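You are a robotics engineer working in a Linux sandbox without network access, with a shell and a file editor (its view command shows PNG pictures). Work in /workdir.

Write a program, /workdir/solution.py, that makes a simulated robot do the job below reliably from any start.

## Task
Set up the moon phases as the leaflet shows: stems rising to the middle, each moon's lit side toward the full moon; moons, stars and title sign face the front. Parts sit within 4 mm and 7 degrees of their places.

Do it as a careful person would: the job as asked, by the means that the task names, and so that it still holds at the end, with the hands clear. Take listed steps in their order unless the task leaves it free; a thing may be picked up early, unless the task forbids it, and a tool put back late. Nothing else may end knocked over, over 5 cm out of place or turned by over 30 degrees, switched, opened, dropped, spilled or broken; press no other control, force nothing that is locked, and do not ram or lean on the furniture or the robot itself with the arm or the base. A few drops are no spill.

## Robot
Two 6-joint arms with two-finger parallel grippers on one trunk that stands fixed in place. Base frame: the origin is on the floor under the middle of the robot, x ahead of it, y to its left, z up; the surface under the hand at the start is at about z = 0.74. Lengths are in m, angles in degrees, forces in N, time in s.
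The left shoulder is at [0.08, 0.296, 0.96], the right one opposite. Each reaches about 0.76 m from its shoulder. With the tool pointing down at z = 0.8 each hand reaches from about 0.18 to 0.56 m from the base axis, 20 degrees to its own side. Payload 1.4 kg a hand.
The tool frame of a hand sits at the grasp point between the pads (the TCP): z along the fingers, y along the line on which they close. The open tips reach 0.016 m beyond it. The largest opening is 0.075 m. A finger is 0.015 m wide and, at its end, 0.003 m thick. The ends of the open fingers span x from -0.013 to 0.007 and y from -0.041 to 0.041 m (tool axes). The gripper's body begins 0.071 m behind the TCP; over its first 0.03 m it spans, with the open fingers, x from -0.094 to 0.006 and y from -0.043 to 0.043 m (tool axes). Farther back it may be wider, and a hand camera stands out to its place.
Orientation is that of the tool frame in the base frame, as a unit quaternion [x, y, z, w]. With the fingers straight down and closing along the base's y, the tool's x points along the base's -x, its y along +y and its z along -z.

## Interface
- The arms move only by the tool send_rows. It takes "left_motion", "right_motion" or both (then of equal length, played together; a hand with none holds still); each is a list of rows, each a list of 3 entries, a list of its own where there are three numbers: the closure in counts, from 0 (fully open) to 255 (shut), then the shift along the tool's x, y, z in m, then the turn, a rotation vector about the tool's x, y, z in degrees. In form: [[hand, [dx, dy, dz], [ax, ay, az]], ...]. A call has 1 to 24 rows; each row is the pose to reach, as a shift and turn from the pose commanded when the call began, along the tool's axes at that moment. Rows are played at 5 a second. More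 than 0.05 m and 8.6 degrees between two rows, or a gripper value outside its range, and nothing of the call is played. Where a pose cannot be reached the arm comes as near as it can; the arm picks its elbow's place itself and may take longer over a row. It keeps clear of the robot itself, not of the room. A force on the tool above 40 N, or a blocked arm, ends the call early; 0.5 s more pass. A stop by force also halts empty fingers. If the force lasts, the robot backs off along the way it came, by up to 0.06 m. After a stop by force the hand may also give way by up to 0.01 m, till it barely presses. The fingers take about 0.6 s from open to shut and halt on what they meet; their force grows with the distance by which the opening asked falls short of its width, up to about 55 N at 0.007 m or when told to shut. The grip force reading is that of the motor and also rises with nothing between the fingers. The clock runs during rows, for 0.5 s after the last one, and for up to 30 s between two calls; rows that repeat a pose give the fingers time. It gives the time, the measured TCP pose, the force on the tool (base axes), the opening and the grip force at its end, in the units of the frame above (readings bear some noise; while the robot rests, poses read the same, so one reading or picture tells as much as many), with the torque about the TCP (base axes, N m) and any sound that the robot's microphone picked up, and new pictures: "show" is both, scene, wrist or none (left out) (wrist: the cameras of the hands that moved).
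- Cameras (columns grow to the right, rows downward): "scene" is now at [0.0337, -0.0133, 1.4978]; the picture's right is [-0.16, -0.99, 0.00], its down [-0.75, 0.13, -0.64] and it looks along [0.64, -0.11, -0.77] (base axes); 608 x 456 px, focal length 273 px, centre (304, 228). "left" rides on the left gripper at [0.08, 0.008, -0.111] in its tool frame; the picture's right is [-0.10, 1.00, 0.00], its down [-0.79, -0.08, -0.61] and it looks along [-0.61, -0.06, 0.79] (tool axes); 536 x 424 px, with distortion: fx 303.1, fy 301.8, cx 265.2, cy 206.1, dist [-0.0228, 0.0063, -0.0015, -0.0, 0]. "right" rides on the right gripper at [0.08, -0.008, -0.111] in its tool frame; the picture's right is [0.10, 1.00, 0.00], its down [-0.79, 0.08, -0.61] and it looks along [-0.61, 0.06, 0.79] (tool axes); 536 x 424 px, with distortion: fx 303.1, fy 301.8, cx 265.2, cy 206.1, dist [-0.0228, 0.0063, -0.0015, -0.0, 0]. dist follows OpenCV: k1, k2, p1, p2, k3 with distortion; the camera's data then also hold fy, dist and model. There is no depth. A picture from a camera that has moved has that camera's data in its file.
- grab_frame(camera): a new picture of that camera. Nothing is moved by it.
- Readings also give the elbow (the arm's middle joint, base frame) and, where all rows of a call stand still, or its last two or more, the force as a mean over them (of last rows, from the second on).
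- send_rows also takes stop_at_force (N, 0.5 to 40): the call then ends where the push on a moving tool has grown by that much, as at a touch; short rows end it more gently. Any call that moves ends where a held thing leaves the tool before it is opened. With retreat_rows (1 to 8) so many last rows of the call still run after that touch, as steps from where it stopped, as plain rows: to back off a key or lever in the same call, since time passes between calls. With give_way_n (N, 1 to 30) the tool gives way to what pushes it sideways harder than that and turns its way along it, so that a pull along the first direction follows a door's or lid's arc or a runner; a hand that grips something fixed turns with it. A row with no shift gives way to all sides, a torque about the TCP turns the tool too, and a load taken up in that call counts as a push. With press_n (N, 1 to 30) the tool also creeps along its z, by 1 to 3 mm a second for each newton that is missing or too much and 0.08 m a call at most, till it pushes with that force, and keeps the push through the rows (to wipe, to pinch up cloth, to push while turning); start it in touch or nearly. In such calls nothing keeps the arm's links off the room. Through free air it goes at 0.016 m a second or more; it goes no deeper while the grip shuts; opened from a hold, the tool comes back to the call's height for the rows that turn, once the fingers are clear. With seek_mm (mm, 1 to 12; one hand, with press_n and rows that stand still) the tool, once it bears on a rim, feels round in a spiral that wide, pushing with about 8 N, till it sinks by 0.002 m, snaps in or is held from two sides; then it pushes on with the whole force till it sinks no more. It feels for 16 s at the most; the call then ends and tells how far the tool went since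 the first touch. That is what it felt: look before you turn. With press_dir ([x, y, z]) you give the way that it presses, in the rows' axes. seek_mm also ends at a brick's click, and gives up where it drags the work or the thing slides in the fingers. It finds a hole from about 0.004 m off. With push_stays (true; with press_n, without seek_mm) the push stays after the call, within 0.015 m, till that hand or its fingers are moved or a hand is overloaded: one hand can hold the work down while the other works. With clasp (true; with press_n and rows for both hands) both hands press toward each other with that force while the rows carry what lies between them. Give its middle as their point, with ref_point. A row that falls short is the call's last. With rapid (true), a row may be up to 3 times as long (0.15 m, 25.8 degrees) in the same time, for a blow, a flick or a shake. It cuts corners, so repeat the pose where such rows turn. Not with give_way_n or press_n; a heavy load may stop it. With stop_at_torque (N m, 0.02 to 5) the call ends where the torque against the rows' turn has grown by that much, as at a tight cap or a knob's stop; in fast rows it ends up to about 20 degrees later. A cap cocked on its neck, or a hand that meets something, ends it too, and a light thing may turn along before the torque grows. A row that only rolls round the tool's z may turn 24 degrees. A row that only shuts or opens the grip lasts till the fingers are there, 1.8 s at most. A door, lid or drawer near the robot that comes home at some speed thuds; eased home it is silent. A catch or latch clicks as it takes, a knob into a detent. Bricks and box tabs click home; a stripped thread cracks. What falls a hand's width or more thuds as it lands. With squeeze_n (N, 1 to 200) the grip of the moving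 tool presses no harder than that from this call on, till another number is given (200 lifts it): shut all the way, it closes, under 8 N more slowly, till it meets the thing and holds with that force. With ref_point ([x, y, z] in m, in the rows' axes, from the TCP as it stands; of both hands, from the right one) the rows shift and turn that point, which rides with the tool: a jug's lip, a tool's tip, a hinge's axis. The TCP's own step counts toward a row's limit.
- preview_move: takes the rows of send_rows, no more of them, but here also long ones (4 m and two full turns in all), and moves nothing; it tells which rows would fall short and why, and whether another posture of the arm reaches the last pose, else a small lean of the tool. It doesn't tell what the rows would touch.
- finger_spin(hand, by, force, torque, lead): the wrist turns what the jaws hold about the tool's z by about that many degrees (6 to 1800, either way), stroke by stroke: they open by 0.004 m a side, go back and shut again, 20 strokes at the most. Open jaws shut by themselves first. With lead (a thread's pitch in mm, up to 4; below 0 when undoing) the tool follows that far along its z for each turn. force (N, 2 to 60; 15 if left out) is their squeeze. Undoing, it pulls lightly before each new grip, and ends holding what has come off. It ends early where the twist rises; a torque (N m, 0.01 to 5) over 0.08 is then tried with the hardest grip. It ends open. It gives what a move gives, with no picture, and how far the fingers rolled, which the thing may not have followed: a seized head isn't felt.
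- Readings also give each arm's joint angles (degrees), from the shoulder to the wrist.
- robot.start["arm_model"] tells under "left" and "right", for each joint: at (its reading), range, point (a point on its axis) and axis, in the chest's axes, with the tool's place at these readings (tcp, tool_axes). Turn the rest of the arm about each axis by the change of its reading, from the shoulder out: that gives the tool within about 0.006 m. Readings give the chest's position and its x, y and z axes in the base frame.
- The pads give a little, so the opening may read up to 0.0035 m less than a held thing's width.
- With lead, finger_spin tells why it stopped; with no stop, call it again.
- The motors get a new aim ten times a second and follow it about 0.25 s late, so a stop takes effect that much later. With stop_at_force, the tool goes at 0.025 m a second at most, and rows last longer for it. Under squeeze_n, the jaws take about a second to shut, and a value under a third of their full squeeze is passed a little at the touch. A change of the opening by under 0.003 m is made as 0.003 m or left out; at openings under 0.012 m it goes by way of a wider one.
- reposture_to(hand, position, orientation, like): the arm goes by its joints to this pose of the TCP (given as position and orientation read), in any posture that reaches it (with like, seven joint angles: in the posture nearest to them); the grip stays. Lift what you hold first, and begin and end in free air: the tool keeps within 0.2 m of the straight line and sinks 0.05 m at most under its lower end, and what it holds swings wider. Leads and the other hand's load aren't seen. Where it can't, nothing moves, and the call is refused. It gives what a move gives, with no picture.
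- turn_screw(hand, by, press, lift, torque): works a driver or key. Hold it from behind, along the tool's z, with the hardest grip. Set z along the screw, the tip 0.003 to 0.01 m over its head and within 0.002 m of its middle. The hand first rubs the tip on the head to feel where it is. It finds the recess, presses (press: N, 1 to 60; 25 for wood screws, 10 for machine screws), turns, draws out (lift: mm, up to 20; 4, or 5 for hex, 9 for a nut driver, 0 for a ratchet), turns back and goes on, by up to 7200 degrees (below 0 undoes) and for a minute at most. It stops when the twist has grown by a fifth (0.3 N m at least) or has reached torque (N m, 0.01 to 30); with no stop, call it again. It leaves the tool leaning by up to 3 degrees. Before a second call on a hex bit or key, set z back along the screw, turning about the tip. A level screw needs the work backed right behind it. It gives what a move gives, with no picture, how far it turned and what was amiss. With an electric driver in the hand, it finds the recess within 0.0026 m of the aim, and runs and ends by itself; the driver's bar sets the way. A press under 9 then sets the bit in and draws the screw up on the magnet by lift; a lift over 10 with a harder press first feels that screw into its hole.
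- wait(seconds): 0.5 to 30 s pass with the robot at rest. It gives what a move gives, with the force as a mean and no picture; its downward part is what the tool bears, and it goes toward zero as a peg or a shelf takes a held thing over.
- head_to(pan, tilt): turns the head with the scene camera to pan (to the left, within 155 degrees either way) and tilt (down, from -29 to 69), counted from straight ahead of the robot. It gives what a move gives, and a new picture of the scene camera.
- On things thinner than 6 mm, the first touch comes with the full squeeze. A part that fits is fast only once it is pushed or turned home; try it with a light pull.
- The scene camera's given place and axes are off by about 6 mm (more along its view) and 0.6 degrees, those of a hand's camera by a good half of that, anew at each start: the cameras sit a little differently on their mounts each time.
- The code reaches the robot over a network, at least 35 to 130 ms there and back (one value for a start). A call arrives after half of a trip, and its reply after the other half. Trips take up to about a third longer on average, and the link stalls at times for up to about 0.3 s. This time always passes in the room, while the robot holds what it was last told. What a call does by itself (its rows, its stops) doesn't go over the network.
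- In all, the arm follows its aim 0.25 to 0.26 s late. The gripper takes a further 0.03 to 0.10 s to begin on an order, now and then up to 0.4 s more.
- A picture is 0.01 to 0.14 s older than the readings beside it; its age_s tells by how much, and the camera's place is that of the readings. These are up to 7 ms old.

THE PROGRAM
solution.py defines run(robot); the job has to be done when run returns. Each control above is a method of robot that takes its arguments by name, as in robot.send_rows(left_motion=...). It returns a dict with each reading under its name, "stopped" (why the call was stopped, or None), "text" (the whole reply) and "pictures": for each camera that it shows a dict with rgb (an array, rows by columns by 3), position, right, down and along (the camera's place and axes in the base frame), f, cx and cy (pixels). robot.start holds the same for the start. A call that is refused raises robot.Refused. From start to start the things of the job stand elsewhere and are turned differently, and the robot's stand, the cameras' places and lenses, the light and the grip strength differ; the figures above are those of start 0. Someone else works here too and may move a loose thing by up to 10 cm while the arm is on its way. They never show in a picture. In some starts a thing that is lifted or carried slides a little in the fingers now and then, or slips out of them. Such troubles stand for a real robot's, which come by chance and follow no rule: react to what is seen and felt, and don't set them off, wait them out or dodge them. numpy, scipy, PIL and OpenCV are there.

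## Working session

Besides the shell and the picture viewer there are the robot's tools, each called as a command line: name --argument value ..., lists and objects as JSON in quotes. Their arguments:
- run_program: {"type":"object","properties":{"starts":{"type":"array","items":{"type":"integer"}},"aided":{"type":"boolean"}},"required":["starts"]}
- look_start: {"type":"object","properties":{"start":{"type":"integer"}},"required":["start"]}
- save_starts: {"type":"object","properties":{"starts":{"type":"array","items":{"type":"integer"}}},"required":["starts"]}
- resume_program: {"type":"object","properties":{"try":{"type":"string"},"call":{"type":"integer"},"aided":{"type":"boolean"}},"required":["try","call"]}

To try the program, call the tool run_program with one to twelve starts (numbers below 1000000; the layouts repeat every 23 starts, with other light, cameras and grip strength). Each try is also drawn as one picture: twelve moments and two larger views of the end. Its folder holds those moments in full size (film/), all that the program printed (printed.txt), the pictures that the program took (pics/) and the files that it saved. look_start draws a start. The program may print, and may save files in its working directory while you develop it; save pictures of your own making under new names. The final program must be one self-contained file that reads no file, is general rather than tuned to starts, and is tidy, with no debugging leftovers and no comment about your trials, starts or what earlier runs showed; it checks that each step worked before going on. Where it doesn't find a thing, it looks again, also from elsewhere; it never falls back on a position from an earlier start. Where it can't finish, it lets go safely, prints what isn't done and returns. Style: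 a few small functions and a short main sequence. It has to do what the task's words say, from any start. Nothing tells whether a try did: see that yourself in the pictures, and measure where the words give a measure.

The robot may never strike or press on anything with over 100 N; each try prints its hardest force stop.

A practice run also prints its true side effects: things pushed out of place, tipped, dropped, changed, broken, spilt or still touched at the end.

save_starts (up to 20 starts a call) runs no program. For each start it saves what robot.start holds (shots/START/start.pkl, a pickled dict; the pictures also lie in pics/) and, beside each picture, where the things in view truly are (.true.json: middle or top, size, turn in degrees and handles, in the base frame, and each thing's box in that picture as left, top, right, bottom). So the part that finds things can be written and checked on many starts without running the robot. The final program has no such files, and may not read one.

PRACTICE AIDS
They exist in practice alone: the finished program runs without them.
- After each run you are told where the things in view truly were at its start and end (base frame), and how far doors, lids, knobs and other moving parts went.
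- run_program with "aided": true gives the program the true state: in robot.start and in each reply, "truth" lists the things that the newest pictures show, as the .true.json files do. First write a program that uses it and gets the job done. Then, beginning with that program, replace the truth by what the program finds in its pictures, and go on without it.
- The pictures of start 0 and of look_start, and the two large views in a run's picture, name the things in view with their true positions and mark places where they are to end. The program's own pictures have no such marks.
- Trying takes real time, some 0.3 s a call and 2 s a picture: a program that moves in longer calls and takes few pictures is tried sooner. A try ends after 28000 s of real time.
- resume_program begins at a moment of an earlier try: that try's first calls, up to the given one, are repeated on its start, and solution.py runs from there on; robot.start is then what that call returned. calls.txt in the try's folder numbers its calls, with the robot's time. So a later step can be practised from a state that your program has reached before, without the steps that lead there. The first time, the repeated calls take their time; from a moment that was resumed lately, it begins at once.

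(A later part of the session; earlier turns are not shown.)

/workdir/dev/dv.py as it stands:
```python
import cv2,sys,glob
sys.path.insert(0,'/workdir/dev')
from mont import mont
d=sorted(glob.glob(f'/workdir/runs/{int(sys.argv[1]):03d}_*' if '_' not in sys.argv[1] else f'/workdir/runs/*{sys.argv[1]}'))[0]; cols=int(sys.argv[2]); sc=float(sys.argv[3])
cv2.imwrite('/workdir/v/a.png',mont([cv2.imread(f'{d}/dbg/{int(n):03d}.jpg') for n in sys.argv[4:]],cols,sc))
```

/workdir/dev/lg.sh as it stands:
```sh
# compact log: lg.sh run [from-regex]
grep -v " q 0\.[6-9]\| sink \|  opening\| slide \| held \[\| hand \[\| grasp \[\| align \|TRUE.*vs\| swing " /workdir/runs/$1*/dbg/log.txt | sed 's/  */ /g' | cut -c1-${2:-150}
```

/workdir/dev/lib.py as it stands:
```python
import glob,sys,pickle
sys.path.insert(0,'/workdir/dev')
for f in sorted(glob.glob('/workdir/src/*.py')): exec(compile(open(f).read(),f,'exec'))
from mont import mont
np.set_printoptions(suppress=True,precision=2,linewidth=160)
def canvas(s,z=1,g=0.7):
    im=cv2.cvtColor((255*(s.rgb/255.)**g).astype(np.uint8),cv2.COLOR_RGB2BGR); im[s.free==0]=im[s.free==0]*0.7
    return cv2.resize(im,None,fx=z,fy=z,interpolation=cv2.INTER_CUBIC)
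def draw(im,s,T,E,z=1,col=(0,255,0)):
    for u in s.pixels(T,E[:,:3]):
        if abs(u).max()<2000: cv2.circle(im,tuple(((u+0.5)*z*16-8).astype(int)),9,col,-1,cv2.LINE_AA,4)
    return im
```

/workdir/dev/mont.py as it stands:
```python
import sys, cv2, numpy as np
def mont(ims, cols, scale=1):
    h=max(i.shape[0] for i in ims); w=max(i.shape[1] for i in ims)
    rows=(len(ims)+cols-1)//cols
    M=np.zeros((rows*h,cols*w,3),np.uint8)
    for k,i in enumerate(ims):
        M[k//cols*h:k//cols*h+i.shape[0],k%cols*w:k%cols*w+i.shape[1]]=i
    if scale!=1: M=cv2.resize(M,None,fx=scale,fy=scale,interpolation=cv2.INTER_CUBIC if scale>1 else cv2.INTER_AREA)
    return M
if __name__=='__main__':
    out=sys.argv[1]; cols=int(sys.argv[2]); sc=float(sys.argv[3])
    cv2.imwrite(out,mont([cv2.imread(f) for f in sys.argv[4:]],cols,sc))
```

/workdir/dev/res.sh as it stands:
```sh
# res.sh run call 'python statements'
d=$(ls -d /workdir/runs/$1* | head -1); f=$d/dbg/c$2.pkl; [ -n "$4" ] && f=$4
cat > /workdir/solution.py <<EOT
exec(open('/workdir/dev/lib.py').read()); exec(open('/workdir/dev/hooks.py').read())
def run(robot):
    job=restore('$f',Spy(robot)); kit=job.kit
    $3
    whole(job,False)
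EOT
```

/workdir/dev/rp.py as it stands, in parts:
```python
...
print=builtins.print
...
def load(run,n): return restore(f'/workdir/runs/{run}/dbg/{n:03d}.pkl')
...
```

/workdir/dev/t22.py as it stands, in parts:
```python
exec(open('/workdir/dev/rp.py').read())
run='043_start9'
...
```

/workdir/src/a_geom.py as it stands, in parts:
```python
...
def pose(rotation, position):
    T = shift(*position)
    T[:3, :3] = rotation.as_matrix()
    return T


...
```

```bash
cd /workdir && timeout 550 python dev/t21.py 9 2>&1 | tail -22 | cut -c1-150
```

```text
9 116 mm stem [ 0.47 -0.14] right True [-0.  0. -1.] [ 0.39 -0.06  1.06] ease 38 31 w 0.008 2 3 s
9 116 mm stem [ 0.46 -0.17] right True [-0. -0. -1.] [0.34 0.   1.06] ease 31 32 w 0.008 2 4 s
9 50 mm stem [ 0.33 -0.36] right True [-0. -0. -1.] [0.39 0.06 1.06] ease 43 43 w 0.008 1 1 s
9 50 mm stem [ 0.37 -0.26] right True [ 0. -0. -1.] [0.34 0.   1.  ] ease 38 41 w 0.008 1 1 s
9 gibbous moon [0.57 0.2 ] left True [-0.34 -0.   -0.94] [0.34 0.   1.  ] ease 39 44 w 0.009 2 4 s
9 gibbous moon [0.49 0.13] left True [-0.17  0.   -0.98] [0.34 0.06 1.  ] ease 35 44 w 0.009 2 4 s
9 star [ 0.43 -0.15] right True [-0.  0. -1.] [0.39 0.   1.  ] ease 23 43 w 0.008 2 5 s
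9 star [ 0.42 -0.19] right True [ 0.17  0.   -0.98] [0.34 0.   1.  ] ease 18 45 w 0.008 2 5 s
9 title sign [ 0.52 -0.07] right True [-0.34  0.   -0.94] [0.34 0.   1.  ] ease 28 26 w 0.004 0 0 s
9 title sign [ 0.5  -0.13] right True [-0.  0. -1.] [0.34 0.06 1.  ] ease 23 20 w 0.004 0 0 s
```

```bash
cd /workdir && bash dev/res.sh 041_start9 55 "G['drop']={0:0.45,1:0.1,2:0.7}; G['only']=[0,1,2]"; cat solution.py
```

```text
exec(open('/workdir/dev/lib.py').read()); exec(open('/workdir/dev/hooks.py').read())
def run(robot):
    job=restore('/workdir/runs/041_start9/dbg/c55.pkl',Spy(robot)); kit=job.kit
    G['drop']={0:0.45,1:0.1,2:0.7}; G['only']=[0,1,2]
    whole(job,False)
```

resume_program --try "041_start9" --call 55 --aided true

```text
start 9: the program ran to its end; ended at 919 s after 558 calls; force stops 0; side effects: none; picture: runs/044_start9/film.png
truly, at the start (base frame, m): slate stand middle [0.338, 0.187, 0.753], turned -75.0 degrees; shortest stem middle [0.409, -0.365, 0.769], turned 118.0 degrees; crescent moon middle [0.551, 0.273, 0.783], turned 176.0 degrees; short stem middle [0.44, -0.286, 0.78], turned 118.0 degrees; half moon middle [0.655, 0.346, 0.783], turned 91.0 degrees; tall stem middle [0.55, -0.351, 0.791], turned 118.0 degrees; gibbous moon middle [0.475, 0.358, 0.783], turned -89.0 degrees; tallest stem middle [0.523, -0.303, 0.802], turned 118.0 degrees; full moon middle [0.595, 0.36, 0.783], turned -89.0 degrees; tall stem middle [0.492, -0.382, 0.791], turned 118.0 degrees; gibbous moon middle [0.606, 0.288, 0.783], turned 124.0 degrees; short stem middle [0.497, -0.255, 0.78], turned 118.0 degrees; half moon middle [0.476, 0.278, 0.783], turned 91.0 degrees; shortest stem middle [0.383, -0.317, 0.769],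 turned 118.0 degrees; crescent moon middle [0.54, 0.351, 0.783], turned 108.0 degrees; star pin middle [0.435, -0.413, 0.772], turned -62.0 degrees
truly, at the end (base frame, m): slate stand middle [0.357, 0.003, 0.753], turned -89.0 degrees; shortest stem middle [0.419, -0.382, 0.769], turned 122.0 degrees; crescent moon middle [0.551, 0.273, 0.783], turned 176.0 degrees; short stem middle [0.445, -0.304, 0.78], turned 116.0 degrees; half moon middle [0.655, 0.346, 0.783], turned 91.0 degrees; tall stem middle [0.366, 0.054, 0.795], turned -51.0 degrees; gibbous moon middle [0.475, 0.358, 0.783], turned -89.0 degrees; tallest stem middle [0.44, -0.268, 0.744], turned -59.0 degrees; full moon middle [0.595, 0.36, 0.783], turned -89.0 degrees; tall stem middle [0.368, -0.046, 0.795], turned -66.0 degrees; gibbous moon middle [0.606, 0.288, 0.783], turned 124.0 degrees; short stem middle [0.499, -0.266, 0.78], turned 122.0 degrees; half moon middle [0.476, 0.278, 0.783], turned 91.0 degrees; shortest stem middle [0.39, -0.335, 0.769], turned 115.0 degrees; crescent moon middle [0.54, 0.351, 0.783], turned 108.0 degrees; star pin middle [0.449, -0.428, 0.772], turned -53.0 degrees
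[4/16] SETBACK right arm: the 116 mm stem has slipped out
[13/58] SETBACK the 116 mm stem is not where it was
[22/97] SETBACK the 116 mm stem is not where it was
[31/142] SETBACK the 116 mm stem is not where it was
[40/187] SETBACK the 116 mm stem is not where it was
[44/211] SETBACK no grip takes the fallen 116 mm stem
[48/240] SETBACK right arm: the 94 mm stem has slipped out
[68/300] SETBACK the 94 mm stem is not where it was
[95/412] SETBACK no grip takes the fallen 116 mm stem
[101/444] SETBACK right arm: the 94 mm stem has slipped out
[128/547] SETBACK no grip takes the fallen 116 mm stem
```

```bash
cd /workdir && bash dev/lg.sh 044 130 | grep -v "stands\|place \|new spot"
```

```text
PART 0 0 116 mm stem
116 mm stem right 0.008 tilt 15 [-0. 0. 0.08] 60 1.8123290461171988
TEXT 15 heard: thud
SETBACK right arm: the 116 mm stem has slipped out
PART 27 0 116 mm stem
 found 116 mm stem 0.8315789473684211 [ 435.98 -256.32 746.23] 92.38577198781873
 at rest [ 435.98 -256.32 746.23]
 TRUE tallest stem [ 434. -257. 744.] 90
retrieve 116 mm stem right True [ -2.05 -11.64 6.92] [-0.13 -0.17 -0.98]
 [11] r loose 0.84 3 [ 1.3 3.4 3.1 0.1 -0.3 -0. ]
 [12] r loose 0.89 [-0.6 -0.3 0.6 0. 0.1 0. ]
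 [13] r loose 0.87 [ 0.1 -0.2 0.4 0. 0. -0. ]
SETBACK the 116 mm stem is not where it was
PART 69 0 116 mm stem
 found 116 mm stem 0.8666666666666667 [ 435.32 -256.48 747.89] 86.65900210866266
 at rest [ 435.51 -256.49 747.42]
 TRUE tallest stem [ 434. -257. 744.] 90
retrieve 116 mm stem right True [ 0. 11.82 6.92] [-0.12 -0.07 -0.99]
 [20] r loose 0.88 3 [-1.1 -4.1 3. -0.6 0.3 -0. ]
 [21] r loose 0.94 [ 0.1 0.2 0.4 -0.1 0. -0. ]
 [22] r loose 0.89 [-0.2 0. 0.1 -0.1 0.1 0. ]
SETBACK the 116 mm stem is not where it was
PART 108 0 116 mm stem
 found 116 mm stem 0.8596491228070176 [ 436.09 -257.01 745.52] 87.20116802819163
 at rest [ 435.49 -257.01 746.9 ]
 TRUE tallest stem [ 434. -257. 744.] 90
retrieve 116 mm stem left True [7.71 9.19 9. ] [ 0.05 -0.64 -0.76]
 [29] l loose 0.69 3 [-6. -8.3 0.6 -3.8 1.2 0. ]
 [30] l loose 0.77 [-0.4 1.1 0.8 -0.1 0.1 0. ]
 [31] l loose 0.79 [ 0.6 0.4 1.2 -0.1 0. -0. ]
SETBACK the 116 mm stem is not where it was
PART 154 0 116 mm stem
 found 116 mm stem 0.8252788104089219 [ 444.73 -266.41 741.64] 89.21884363917178
 at rest [ 443.1 -266.7 744.72]
 TRUE tallest stem [ 440. -268. 744.] 90
retrieve 116 mm stem right True [ 2.05 -11.64 11.08] [-0.16 -0.17 -0.97]
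 tight way right -0.003 clear 0.001 at 3.0 arms 0.474 72 mm stem in travel
 [38] r loose 0.89 3 [-0.2 3.1 -1.9 -0.4 -0.2 0. ]
 [39] r loose 0.91 [ 0.2 -0.1 -0.2 -0. 0.1 -0. ]
 [40] r loose 0.99 [-0.1 -0.1 -0.1 -0. -0.1 -0. ]
SETBACK the 116 mm stem is not where it was
PART 201 0 116 mm stem
 found 116 mm stem 0.8315018315018315 [ 442.06 -267.18 744.77] 87.75059246489273
 at rest [ 441.61 -267.17 746.21]
 TRUE tallest stem [ 440. -268. 744.] 90
SETBACK no grip takes the fallen 116 mm stem
PART 222 1 94 mm stem
94 mm stem right 0.008 tilt 15 [-0. 0. 0.06] 50 1.852996727512289
SETBACK right arm: the 94 mm stem has slipped out
PART 251 1 94 mm stem
 found 94 mm stem 0.40952483431220577 [ 505.46 -502.62 795.35] 41.399728892944665
 TRUE tallest stem [ 440. -268. 744.] 90
 TRUE tall stem [ 531. -544. 744.] 90
 found 94 mm stem 0.09090909090909091 [ 537.47 -334.19 795.92] 31.124918676620908
 TRUE tallest stem [ 440. -268. 744.] 90
 TRUE tall stem [ 531. -544. 744.] 90
 found 94 mm stem 0.449438202247191 [ 452.18 -301.48 770.34] 170.5057224755127
 TRUE tallest stem [ 440. -268. 744.] 90
 TRUE tall stem [ 531. -544. 744.] 90
 found 94 mm stem 0.8481012658227848 [ 531.4 -542.67 747.89] 93.48941840104268
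 at rest [ 531.94 -542.93 747.09]
 TRUE tallest stem [ 440. -268. 744.] 90
 TRUE tall stem [ 531. -544. 744.] 90
retrieve 94 mm stem right True [ -0. -10.39 3. ] [-0.44 0.08 -0.89]
 [67] r loose 0.41 3 [ 0.7 5.3 5.4 -1.2 -2.5 -0. ]
 [68] r loose 0.28 [-0.7 -0.2 0.1 0. -0.2 0. ]
SETBACK the 94 mm stem is not where it was
PART 314 1 94 mm stem
 found 94 mm stem 0.791926613336877 [ 533.8 -542.14 746.12] 87.17314793025442
 at rest [ 533.8 -542.14 746.12]
 TRUE tallest stem [ 440. -268. 744.] 90
 TRUE tall stem [ 531. -544. 744.] 90
retrieve 94 mm stem right True [ -0. -11.82 6.92] [-0.12 -0. -0.99]
 [75] r loose 0.72 3 [ 1. 1.8 1.7 0.6 -0.1 0. ]
 [76] r loose 0.64 [ 0.4 -0.2 0.1 0.1 -0. -0. ]
 [77] r loose 0.76 [ 0.3 -0.2 0.3 0.1 -0. 0. ]
hand over [ 0.34 -0.06 1. ] 0 [-1.55 0. 87.8 ] 0.008 15.000000000000018
 [80] l loose 0.81 3 [ 2. 0.4 2.8 -0.5 -0.1 0. ]
 [81] l loose 0.68 [ 0.2 0.4 0.1 -0.1 0.1 0. ]
 [82] l loose 0.70 [ 0.2 0.1 0.1 -0.1 0.1 0. ]
 [89] l seated [ -0.1 0.2 -17.1 -0. 0.1 -0.2]
PART 396 0 116 mm stem
 found 116 mm stem 0.8278388278388278 [ 442.26 -267.06 743.55] 88.87804826094376
 at rest [ 441.29 -267.24 745.29]
 TRUE tallest stem [ 440. -268. 744.] 90
SETBACK no grip takes the fallen 116 mm stem
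PART 423 2 94 mm stem
94 mm stem right 0.008 tilt 15 [-0. 0. 0.06] 50 1.8611654370821056
SETBACK right arm: the 94 mm stem has slipped out
PART 455 2 94 mm stem
 found 94 mm stem 0.7088607594936709 [515.04 -29.1 755.39] 82.13074933172102
 at rest [517.95 -27.33 750.45]
 TRUE tall stem [519. -28. 744.] 90
 TRUE tallest stem [ 440. -268. 744.] 90
retrieve 94 mm stem right True [ 0. 11.28 4.9 ] [-0.21 0.01 -0.98]
 [108] r loose 0.69 3 [ 3.8 -6.7 1.7 -4.8 -2.3 -0. ]
 [109] r loose 0.57 [-0.3 -0.3 0. 0.2 0.1 -0. ]
 [110] r loose 0.34 [ 0.4 0.1 0.1 -0. 0. 0. ]
hand over [ 0.39 -0.06 1. ] 60 [-1.55 0. 87.8 ] 0.008 15.000000000000018
 [113] l loose 0.68 3 [ 4.9 -4. -0.2 1. 0.4 -0. ]
 [114] l loose 0.67 [-0.5 0.2 -0.3 -0.1 -0. 0. ]
 [115] l loose 0.68 [-0.1 -0.2 -0.1 -0. -0. 0. ]
 [122] l seated [ 1.3 0.3 -16.3 0.1 -0.7 0.1]
PART 533 0 116 mm stem
 found 116 mm stem 0.8447653429602888 [ 442.7 -267.03 743.82] 90.94544919892431
 at rest [ 442.24 -267.13 744.7 ]
 TRUE tallest stem [ 440. -268. 744.] 90
SETBACK no grip takes the fallen 116 mm stem
```

```bash
cd /workdir && grep -A3 "\[13\] r loose\|\[22\] r loose\|\[40\] r loose" runs/044_start9/dbg/log.txt | cut -c1-120; python dev/dv.py 044_start9 3 0.5 8 11 13 22 40 44 67 68 110
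```

```text
  [13] r loose 0.87 [ 0.1 -0.2  0.4  0.   0.  -0. ]
   opening 0.0
SETBACK the 116 mm stem is not where it was
PART 69 0 116 mm stem
--
  [22] r loose 0.89 [-0.2  0.   0.1 -0.1  0.1  0. ]
   opening 0.0
SETBACK the 116 mm stem is not where it was
PART 108 0 116 mm stem
--
  [40] r loose 0.99 [-0.1 -0.1 -0.1 -0.  -0.1 -0. ]
   opening 0.0
SETBACK the 116 mm stem is not where it was
PART 201 0 116 mm stem
```

View /workdir/v/a.png

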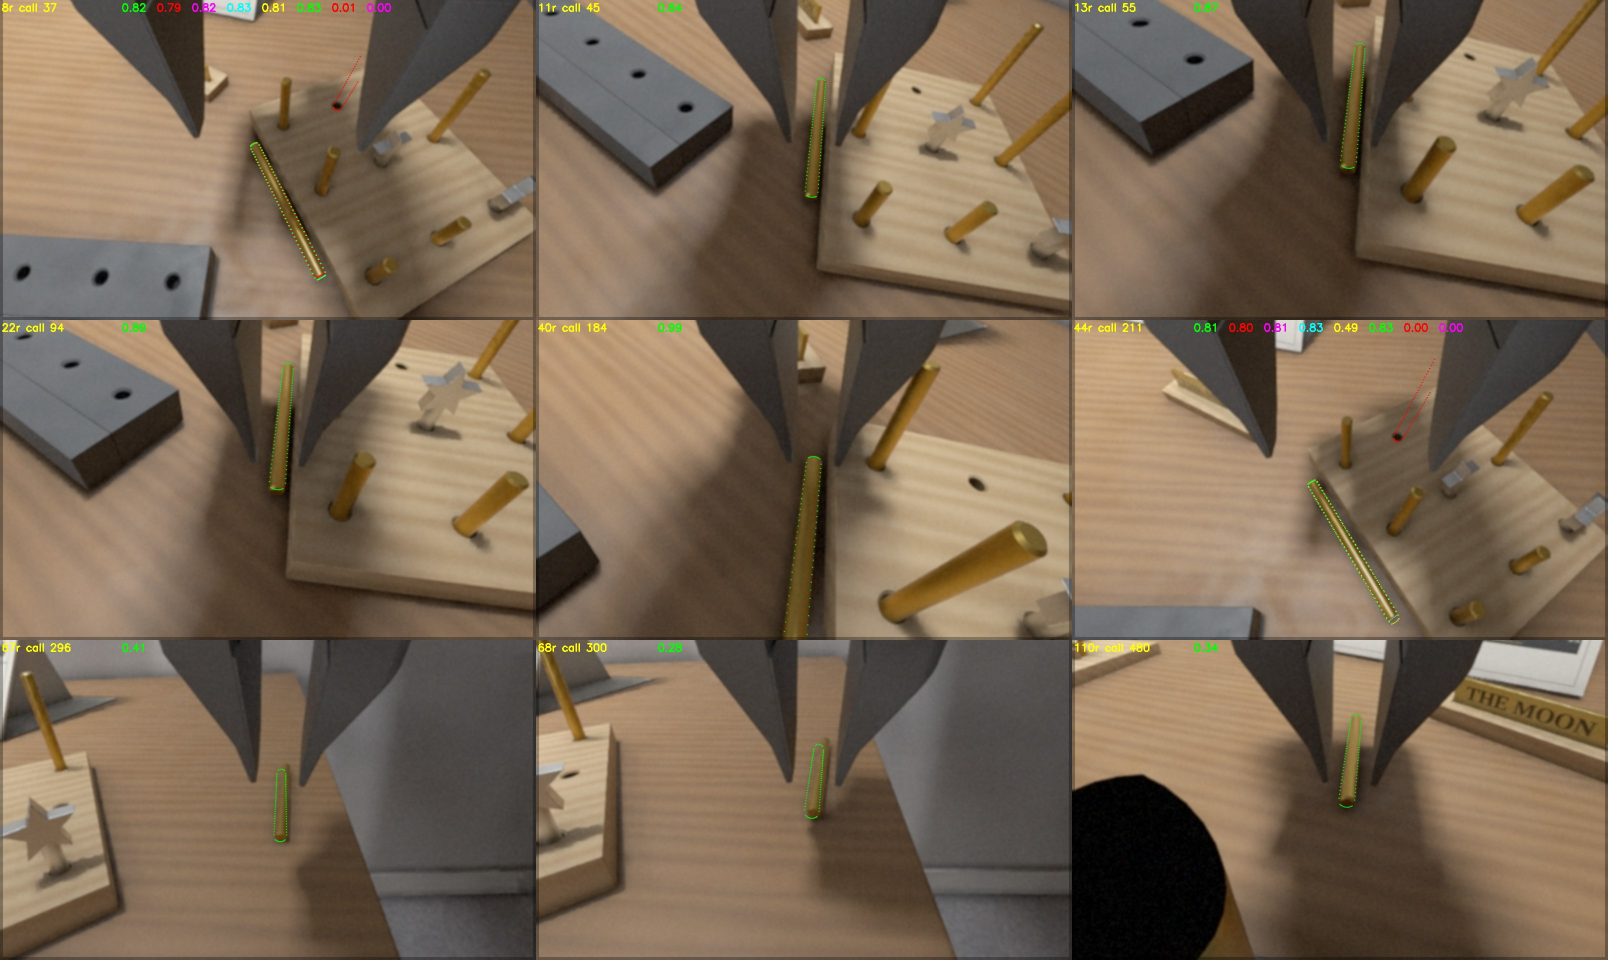

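```bash
cd /workdir && sed -n '105,114p' runs/044_start9/calls.txt | cut -c1-260; python - <<'E'
exec(open('/workdir/dev/rp.py').read())
for n in (13,22,31,40):
    j=load('044_start9',n); p=j.kit.parts[0]; r=j.kit.stem_rack
    print(n,put(inv(r.pose)@p.pose,[[0,0,0],[0,0,.116]])*1000, [ (put(inv(r.pose),a.pose[:3,3])*1000) for a in j.arms if a.name==j.last[0]])
E
```

```text
105 145.3 s grab_frame
106 146.5 s send_rows
107 148.7 s send_rows
108 150.9 s send_rows
109 153.1 s send_rows
110 153.2 s grab_frame
111 155.4 s send_rows
112 156.8 s send_rows
113 158.8 s send_rows
114 159.6 s send_rows
13 [[-82.47 -53.16   8.65]
 [-81.37  62.73   3.82]] [array([-86.86, -45.14,  35.16])]
22 [[-82.76 -53.75  10.8 ]
 [-81.56  62.05   4.04]] [array([-83.74, -45.11,  36.19])]
31 [[-84.84 -53.1    9.73]
 [-83.33  62.76   4.07]] [array([-98.02, -44.25,  25.22])]
40 [[-81.89  70.06   3.93]
 [-85.91 -45.86   5.51]] [array([-87.19,  59.31,  32.14])]
```

```bash
cd /workdir && grep -il "slip\|left the tool\|leaves" runs/0[0-3]*/dbg/log.txt runs/0[0-3]*/printed.txt 2>/dev/null; for f in $(grep -il "slip\|left the\|no longer" runs/0[0-3]*/dbg/log.txt); do echo == $f; grep -i -B3 -m2 "slip\|left the\|no longer" $f | sed 's/  */ /g' | cut -c1-170; done | head -70
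```

```text
runs/029_start12/dbg/log.txt
runs/029_start17/dbg/log.txt
runs/035_start11/dbg/log.txt
runs/021_start0/printed.txt
runs/021_start9/printed.txt
runs/029_start12/printed.txt
runs/035_start11/printed.txt
== runs/029_start12/dbg/log.txt
 [13] r in hand [ 1. -0. -0.2 0. 0.3 0. ]
 slide [0.58 0.54 0.19] [0. 0. 0.]
 slide [-2.69 6.47 2.26] [0.35 0.32 0.11]
SETBACK the right arm was stopped: stopped in row 4 (right hand): the held thing left the tool; the commanded pose is now the measured one
== runs/029_start17/dbg/log.txt
 [12] l stand q 0.85 [-0.2 -0.2 -0. 0. -0.3 0.1]
 [12] l in hand [-1.6 0. -0.8 -0.1 -0.1 0.2]
 slide [11.54 -3.21 0.05] [0. 0. 0.]
SETBACK the left arm was stopped: stopped in row 6 (left hand): the held thing left the tool; the commanded pose is now the measured one
== runs/035_start11/dbg/log.txt
 opening 0.0032
 [12] r slotted block q 0.69 [ 0.7 3.4 -1.4 0.9 1.6 -0.3]
 [12] r in hand [ 2. -0.4 -2.4 -0. -1.7 0.1]
TEXT 52 stopped in row 7 (right hand): the held thing left the tool; the commanded pose is now the measured one
```

```bash
cd /workdir && grep -i -B3 -A1 "slip\|left the" runs/021_start0/printed.txt runs/021_start9/printed.txt | sed 's/  */ /g' | cut -c1-190 | head -30; grep -A8 "TEXT 52" runs/035_start11/dbg/log.txt | cut -c1-150; cat runs/035_start11/solution.py; ls runs/035_start11/dbg/*.pkl | tail -30 | xargs -n1 basename | tr '\n' ' '
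```

```text
runs/021_start0/printed.txt- [80] r stem rack q 0.93 [ 0.3 0. -0.4 0.2 0.1 -0. ]
runs/021_start0/printed.txt- [80] r in hand [-2.9 -0.3 -1.3 -0.5 0.8 0.2]
runs/021_start0/printed.txt- place 120 1.2949580290787972
runs/021_start0/printed.txt:SETBACK the right arm was stopped: stopped in row 4 (right hand): the held thing left the tool; the commanded pose is now the measured one
runs/021_start0/printed.txt-LOST the 72 mm stem is lost
--
runs/021_start0/printed.txt-
runs/021_start0/printed.txt-
runs/021_start0/printed.txt-
runs/021_start0/printed.txt:[80/215] SETBACK the right arm was stopped: stopped in row 4 (right hand): the held thing left the tool; the commanded pose is now the measured one
runs/021_start0/printed.txt-[80/217] LOST the 72 mm stem is lost
--
runs/021_start9/printed.txt- [15] r stem rack q 0.74 [-0. 0.3 0.3 0.1 0.1 0.1]
runs/021_start9/printed.txt- [15] r in hand [-0. -0.3 1.5 -0. 0.7 0.1]
runs/021_start9/printed.txt- place 130 1.287761925228684
runs/021_start9/printed.txt:SETBACK the right arm was stopped: stopped in row 12 (right hand): the held thing left the tool; the commanded pose is now the measured one
runs/021_start9/printed.txt-LOST the 116 mm stem is lost
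--
runs/021_start9/printed.txt-
runs/021_start9/printed.txt-
runs/021_start9/printed.txt-
runs/021_start9/printed.txt:[15/52] SETBACK the right arm was stopped: stopped in row 12 (right hand): the held thing left the tool; the commanded pose is now the measured one
runs/021_start9/printed.txt-[15/54] LOST the 116 mm stem is lost
TEXT 52 stopped in row 7 (right hand): the held thing left the tool; the commanded pose is now the measured one
exec(open('/workdir/dev/lib.py').read()); exec(open('/workdir/dev/hooks.py').read())
_cloud=Kit.cloud
def ghost(self,*skip):
    return np.vstack([_cloud(self,*skip)]+[put(self.stand.pose@p.place,p.points) for p in self.parts[:-1]])
VAR={'0':((-3,1.5,6.5,3),(-3,1.5,-4,3),(-3,-10,-5,3),(9,-8,-6,3),(8,-6,-13,-1)),
     '1':((-2.5,2,5,1.5),(-2.5,2,-6,1.5),(9,2,-7,1.5),(7,2,-9,-1),(4,-8,-9,-1),(0,-5,-13,0)),
     '2':((-2.5,1.5,5,1.5),(-2.5,1.5,-5,1.5),(-2.5,-5,-5,1.5),(10,-2,-6,1),(8,-4,-10,-1),(-6,-5,-10,0),(8,-5,-11,0),(0,-5,-13,0)),
     '3':((-2,1.5,4,0.5),(-2,1.5,-7,0.5),(9,0,-8,0.5),(-8,0,-9,0),(8,-6,-10,0),(-8,-6,-11,0),(0,-5,-13,0))}
def attempt(arm,sign,stages):
    s=1 if inv(sign.local)[0,3]<0 else -1
    def at(x, y, z, pitch):
        return turn("x", -sign.lean) @ shift(s*x / 1000, y / 1000, z / 1000) @ turn("y", s*pitch) @ turn("x", sign.lean)
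    align(arm, sign, 0, at(*stages[0]))
    mouth, to_tool = entrance(arm.kit, sign, 0), inv(sign.local)
    for stage in stages[1:]:
        arm.glide(mouth @ at(*stage) @ to_tool, step=0.003)
        arm.log("slot", between(mouth @ turn("x", -sign.lean), sign.pose))
    seen = measure_held(arm, both_views(arm), 0.005)
    ends = put(inv(arm.kit.stand.pose @ sign.place) @ sign.pose, [(-0.05, 0, 0), (0.05, 0, 0)])
    return seen,(ends*1000).round(1).ravel(),true_error(arm.kit,sign)[16:]
def run(robot):
    job=G['job']=Job(Spy(robot)); kit=job.kit; sign=kit.sign
    try:
        job.survey(); job.calibrate(); job.survey(); job.persist(job.bring_stand); Kit.cloud=ghost; dump(f'c{G["calls"]}')
        pick(job.arms,sign); arm=sign.on; mouth=entrance(kit,sign,0); builtins.print(arm.name,inv(sign.local)[:3,3])
        arm.travel(mouth @ shift(z=0.02) @ inv(sign.local)); arm.locate(kit.stand); watch(arm.other,put(mouth,[0,0,0.005])); dump(f'c{G["calls"]}')
        for k in '0123'*3:
            print('VARIANT',k); r=attempt(arm,sign,VAR[k]); builtins.print(k,*r)
            arm.draw_up(mouth[2,3]+0.012-sign.pose[2,3])
    finally: finish()
001.pkl 002.pkl 003.pkl 004.pkl 005.pkl 006.pkl 007.pkl 008.pkl 009.pkl 010.pkl 011.pkl 012.pkl c42.pkl end.pkl 
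```

```bash
cd /workdir && grep -A12 "PART 251" runs/044_start9/dbg/log.txt | sed 's/  */ /g' | cut -c1-110;  grep -A4 "PART 314\|PART 455" runs/044_start9/dbg/log.txt | sed 's/  */ /g' | cut -c1-110; ls runs/044_start9/pics/*scene* | tr '\n' ' '; python dev/dv.py 044_start9 3 0.45 50 51 52 62 63 64 103 104 105
```

```text
PART 251 1 94 mm stem
 new spot [ 482.5 -440. 752. ] 60.426098
 new spot [ 472.5 -322.5 752. ] 59.847122
 new spot [ 517.5 -532.5 752. ] 58.64384
 [49] r stem rack q 0.74 [ 0.6 -1.5 -2.2 -0.6 0.5 -0.3]
 found 94 mm stem 0.40952483431220577 [ 505.46 -502.62 795.35] 41.399728892944665
 TRUE tallest stem [ 440. -268. 744.] 90
 TRUE tall stem [ 531. -544. 744.] 90
 [53] r stem rack q 0.75 [-0.4 0.1 -0.2 0.1 -0.1 -0. ]
 found 94 mm stem 0.09090909090909091 [ 537.47 -334.19 795.92] 31.124918676620908
 TRUE tallest stem [ 440. -268. 744.] 90
 TRUE tall stem [ 531. -544. 744.] 90
 [57] r stem rack q 0.77 [-0.1 0.2 0.9 0.1 0.2 -0.1]
PART 314 1 94 mm stem
 new spot [ 520. -535. 752.] 86.36656
 new spot [ 480. -445. 752.] 48.821274
 new spot [ 580. -537.5 752. ] 33.473667
 [69] r stem rack q 0.85 [ 0.9 -0.2 -1.7 -0.9 0.8 -0.6]
--
PART 455 2 94 mm stem
 new spot [505. -27.5 752. ] 77.46926
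 new spot [565. -20. 752.] 32.460026
 new spot [ 465. -312.5 752. ] 23.202162
 [102] r slotted block q 0.96 [ 2.1 2.4 -0.8 -0. 1.8 1. ]
runs/044_start9/pics/068_scene.json runs/044_start9/pics/068_scene.png runs/044_start9/pics/100_scene.json runs/044_start9/pics/100_scene.png runs/044_start9/pics/101_scene.json runs/044_start9/pics/101_scene.png runs/044_start9/pics/149_scene.json runs/044_start9/pics/149_scene.png runs/044_start9/pics/150_scene.json runs/044_start9/pics/150_scene.png runs/044_start9/pics/193_scene.json runs/044_start9/pics/193_scene.png runs/044_start9/pics/194_scene.json runs/044_start9/pics/194_scene.png runs/044_start9/pics/243_scene.json runs/044_start9/pics/243_scene.png runs/044_start9/pics/244_scene.json runs/044_start9/pics/244_scene.png runs/044_start9/pics/293_scene.json runs/044_start9/pics/293_scene.png runs/044_start9/pics/294_scene.json runs/044_start9/pics/294_scene.png runs/044_start9/pics/315_scene.json runs/044_start9/pics/315_scene.png runs/044_start9/pics/345_scene.json runs/044_start9/pics/345_scene.png runs/044_start9/pics/346_scene.json runs/044_start9/pics/346_scene.png runs/044_start9/pics/411_scene.json runs/044_start9/pics/411_scene.png runs/044_start9/pics/412_scene.json runs/044_start9/pics/412_scene.png runs/044_start9/pics/503_scene.json runs/044_start9/pics/503_scene.png runs/044_start9/pics/523_scene.json runs/044_start9/pics/523_scene.png runs/044_start9/pics/556_scene.json runs/044_start9/pics/556_scene.png runs/044_start9/pics/557_scene.json runs/044_start9/pics/557_scene.png runs/044_start9/pics/641_scene.json runs/044_start9/pics/641_scene.png runs/044_start9/pics/661_scene.json runs/044_start9/pics/661_scene.png 
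```

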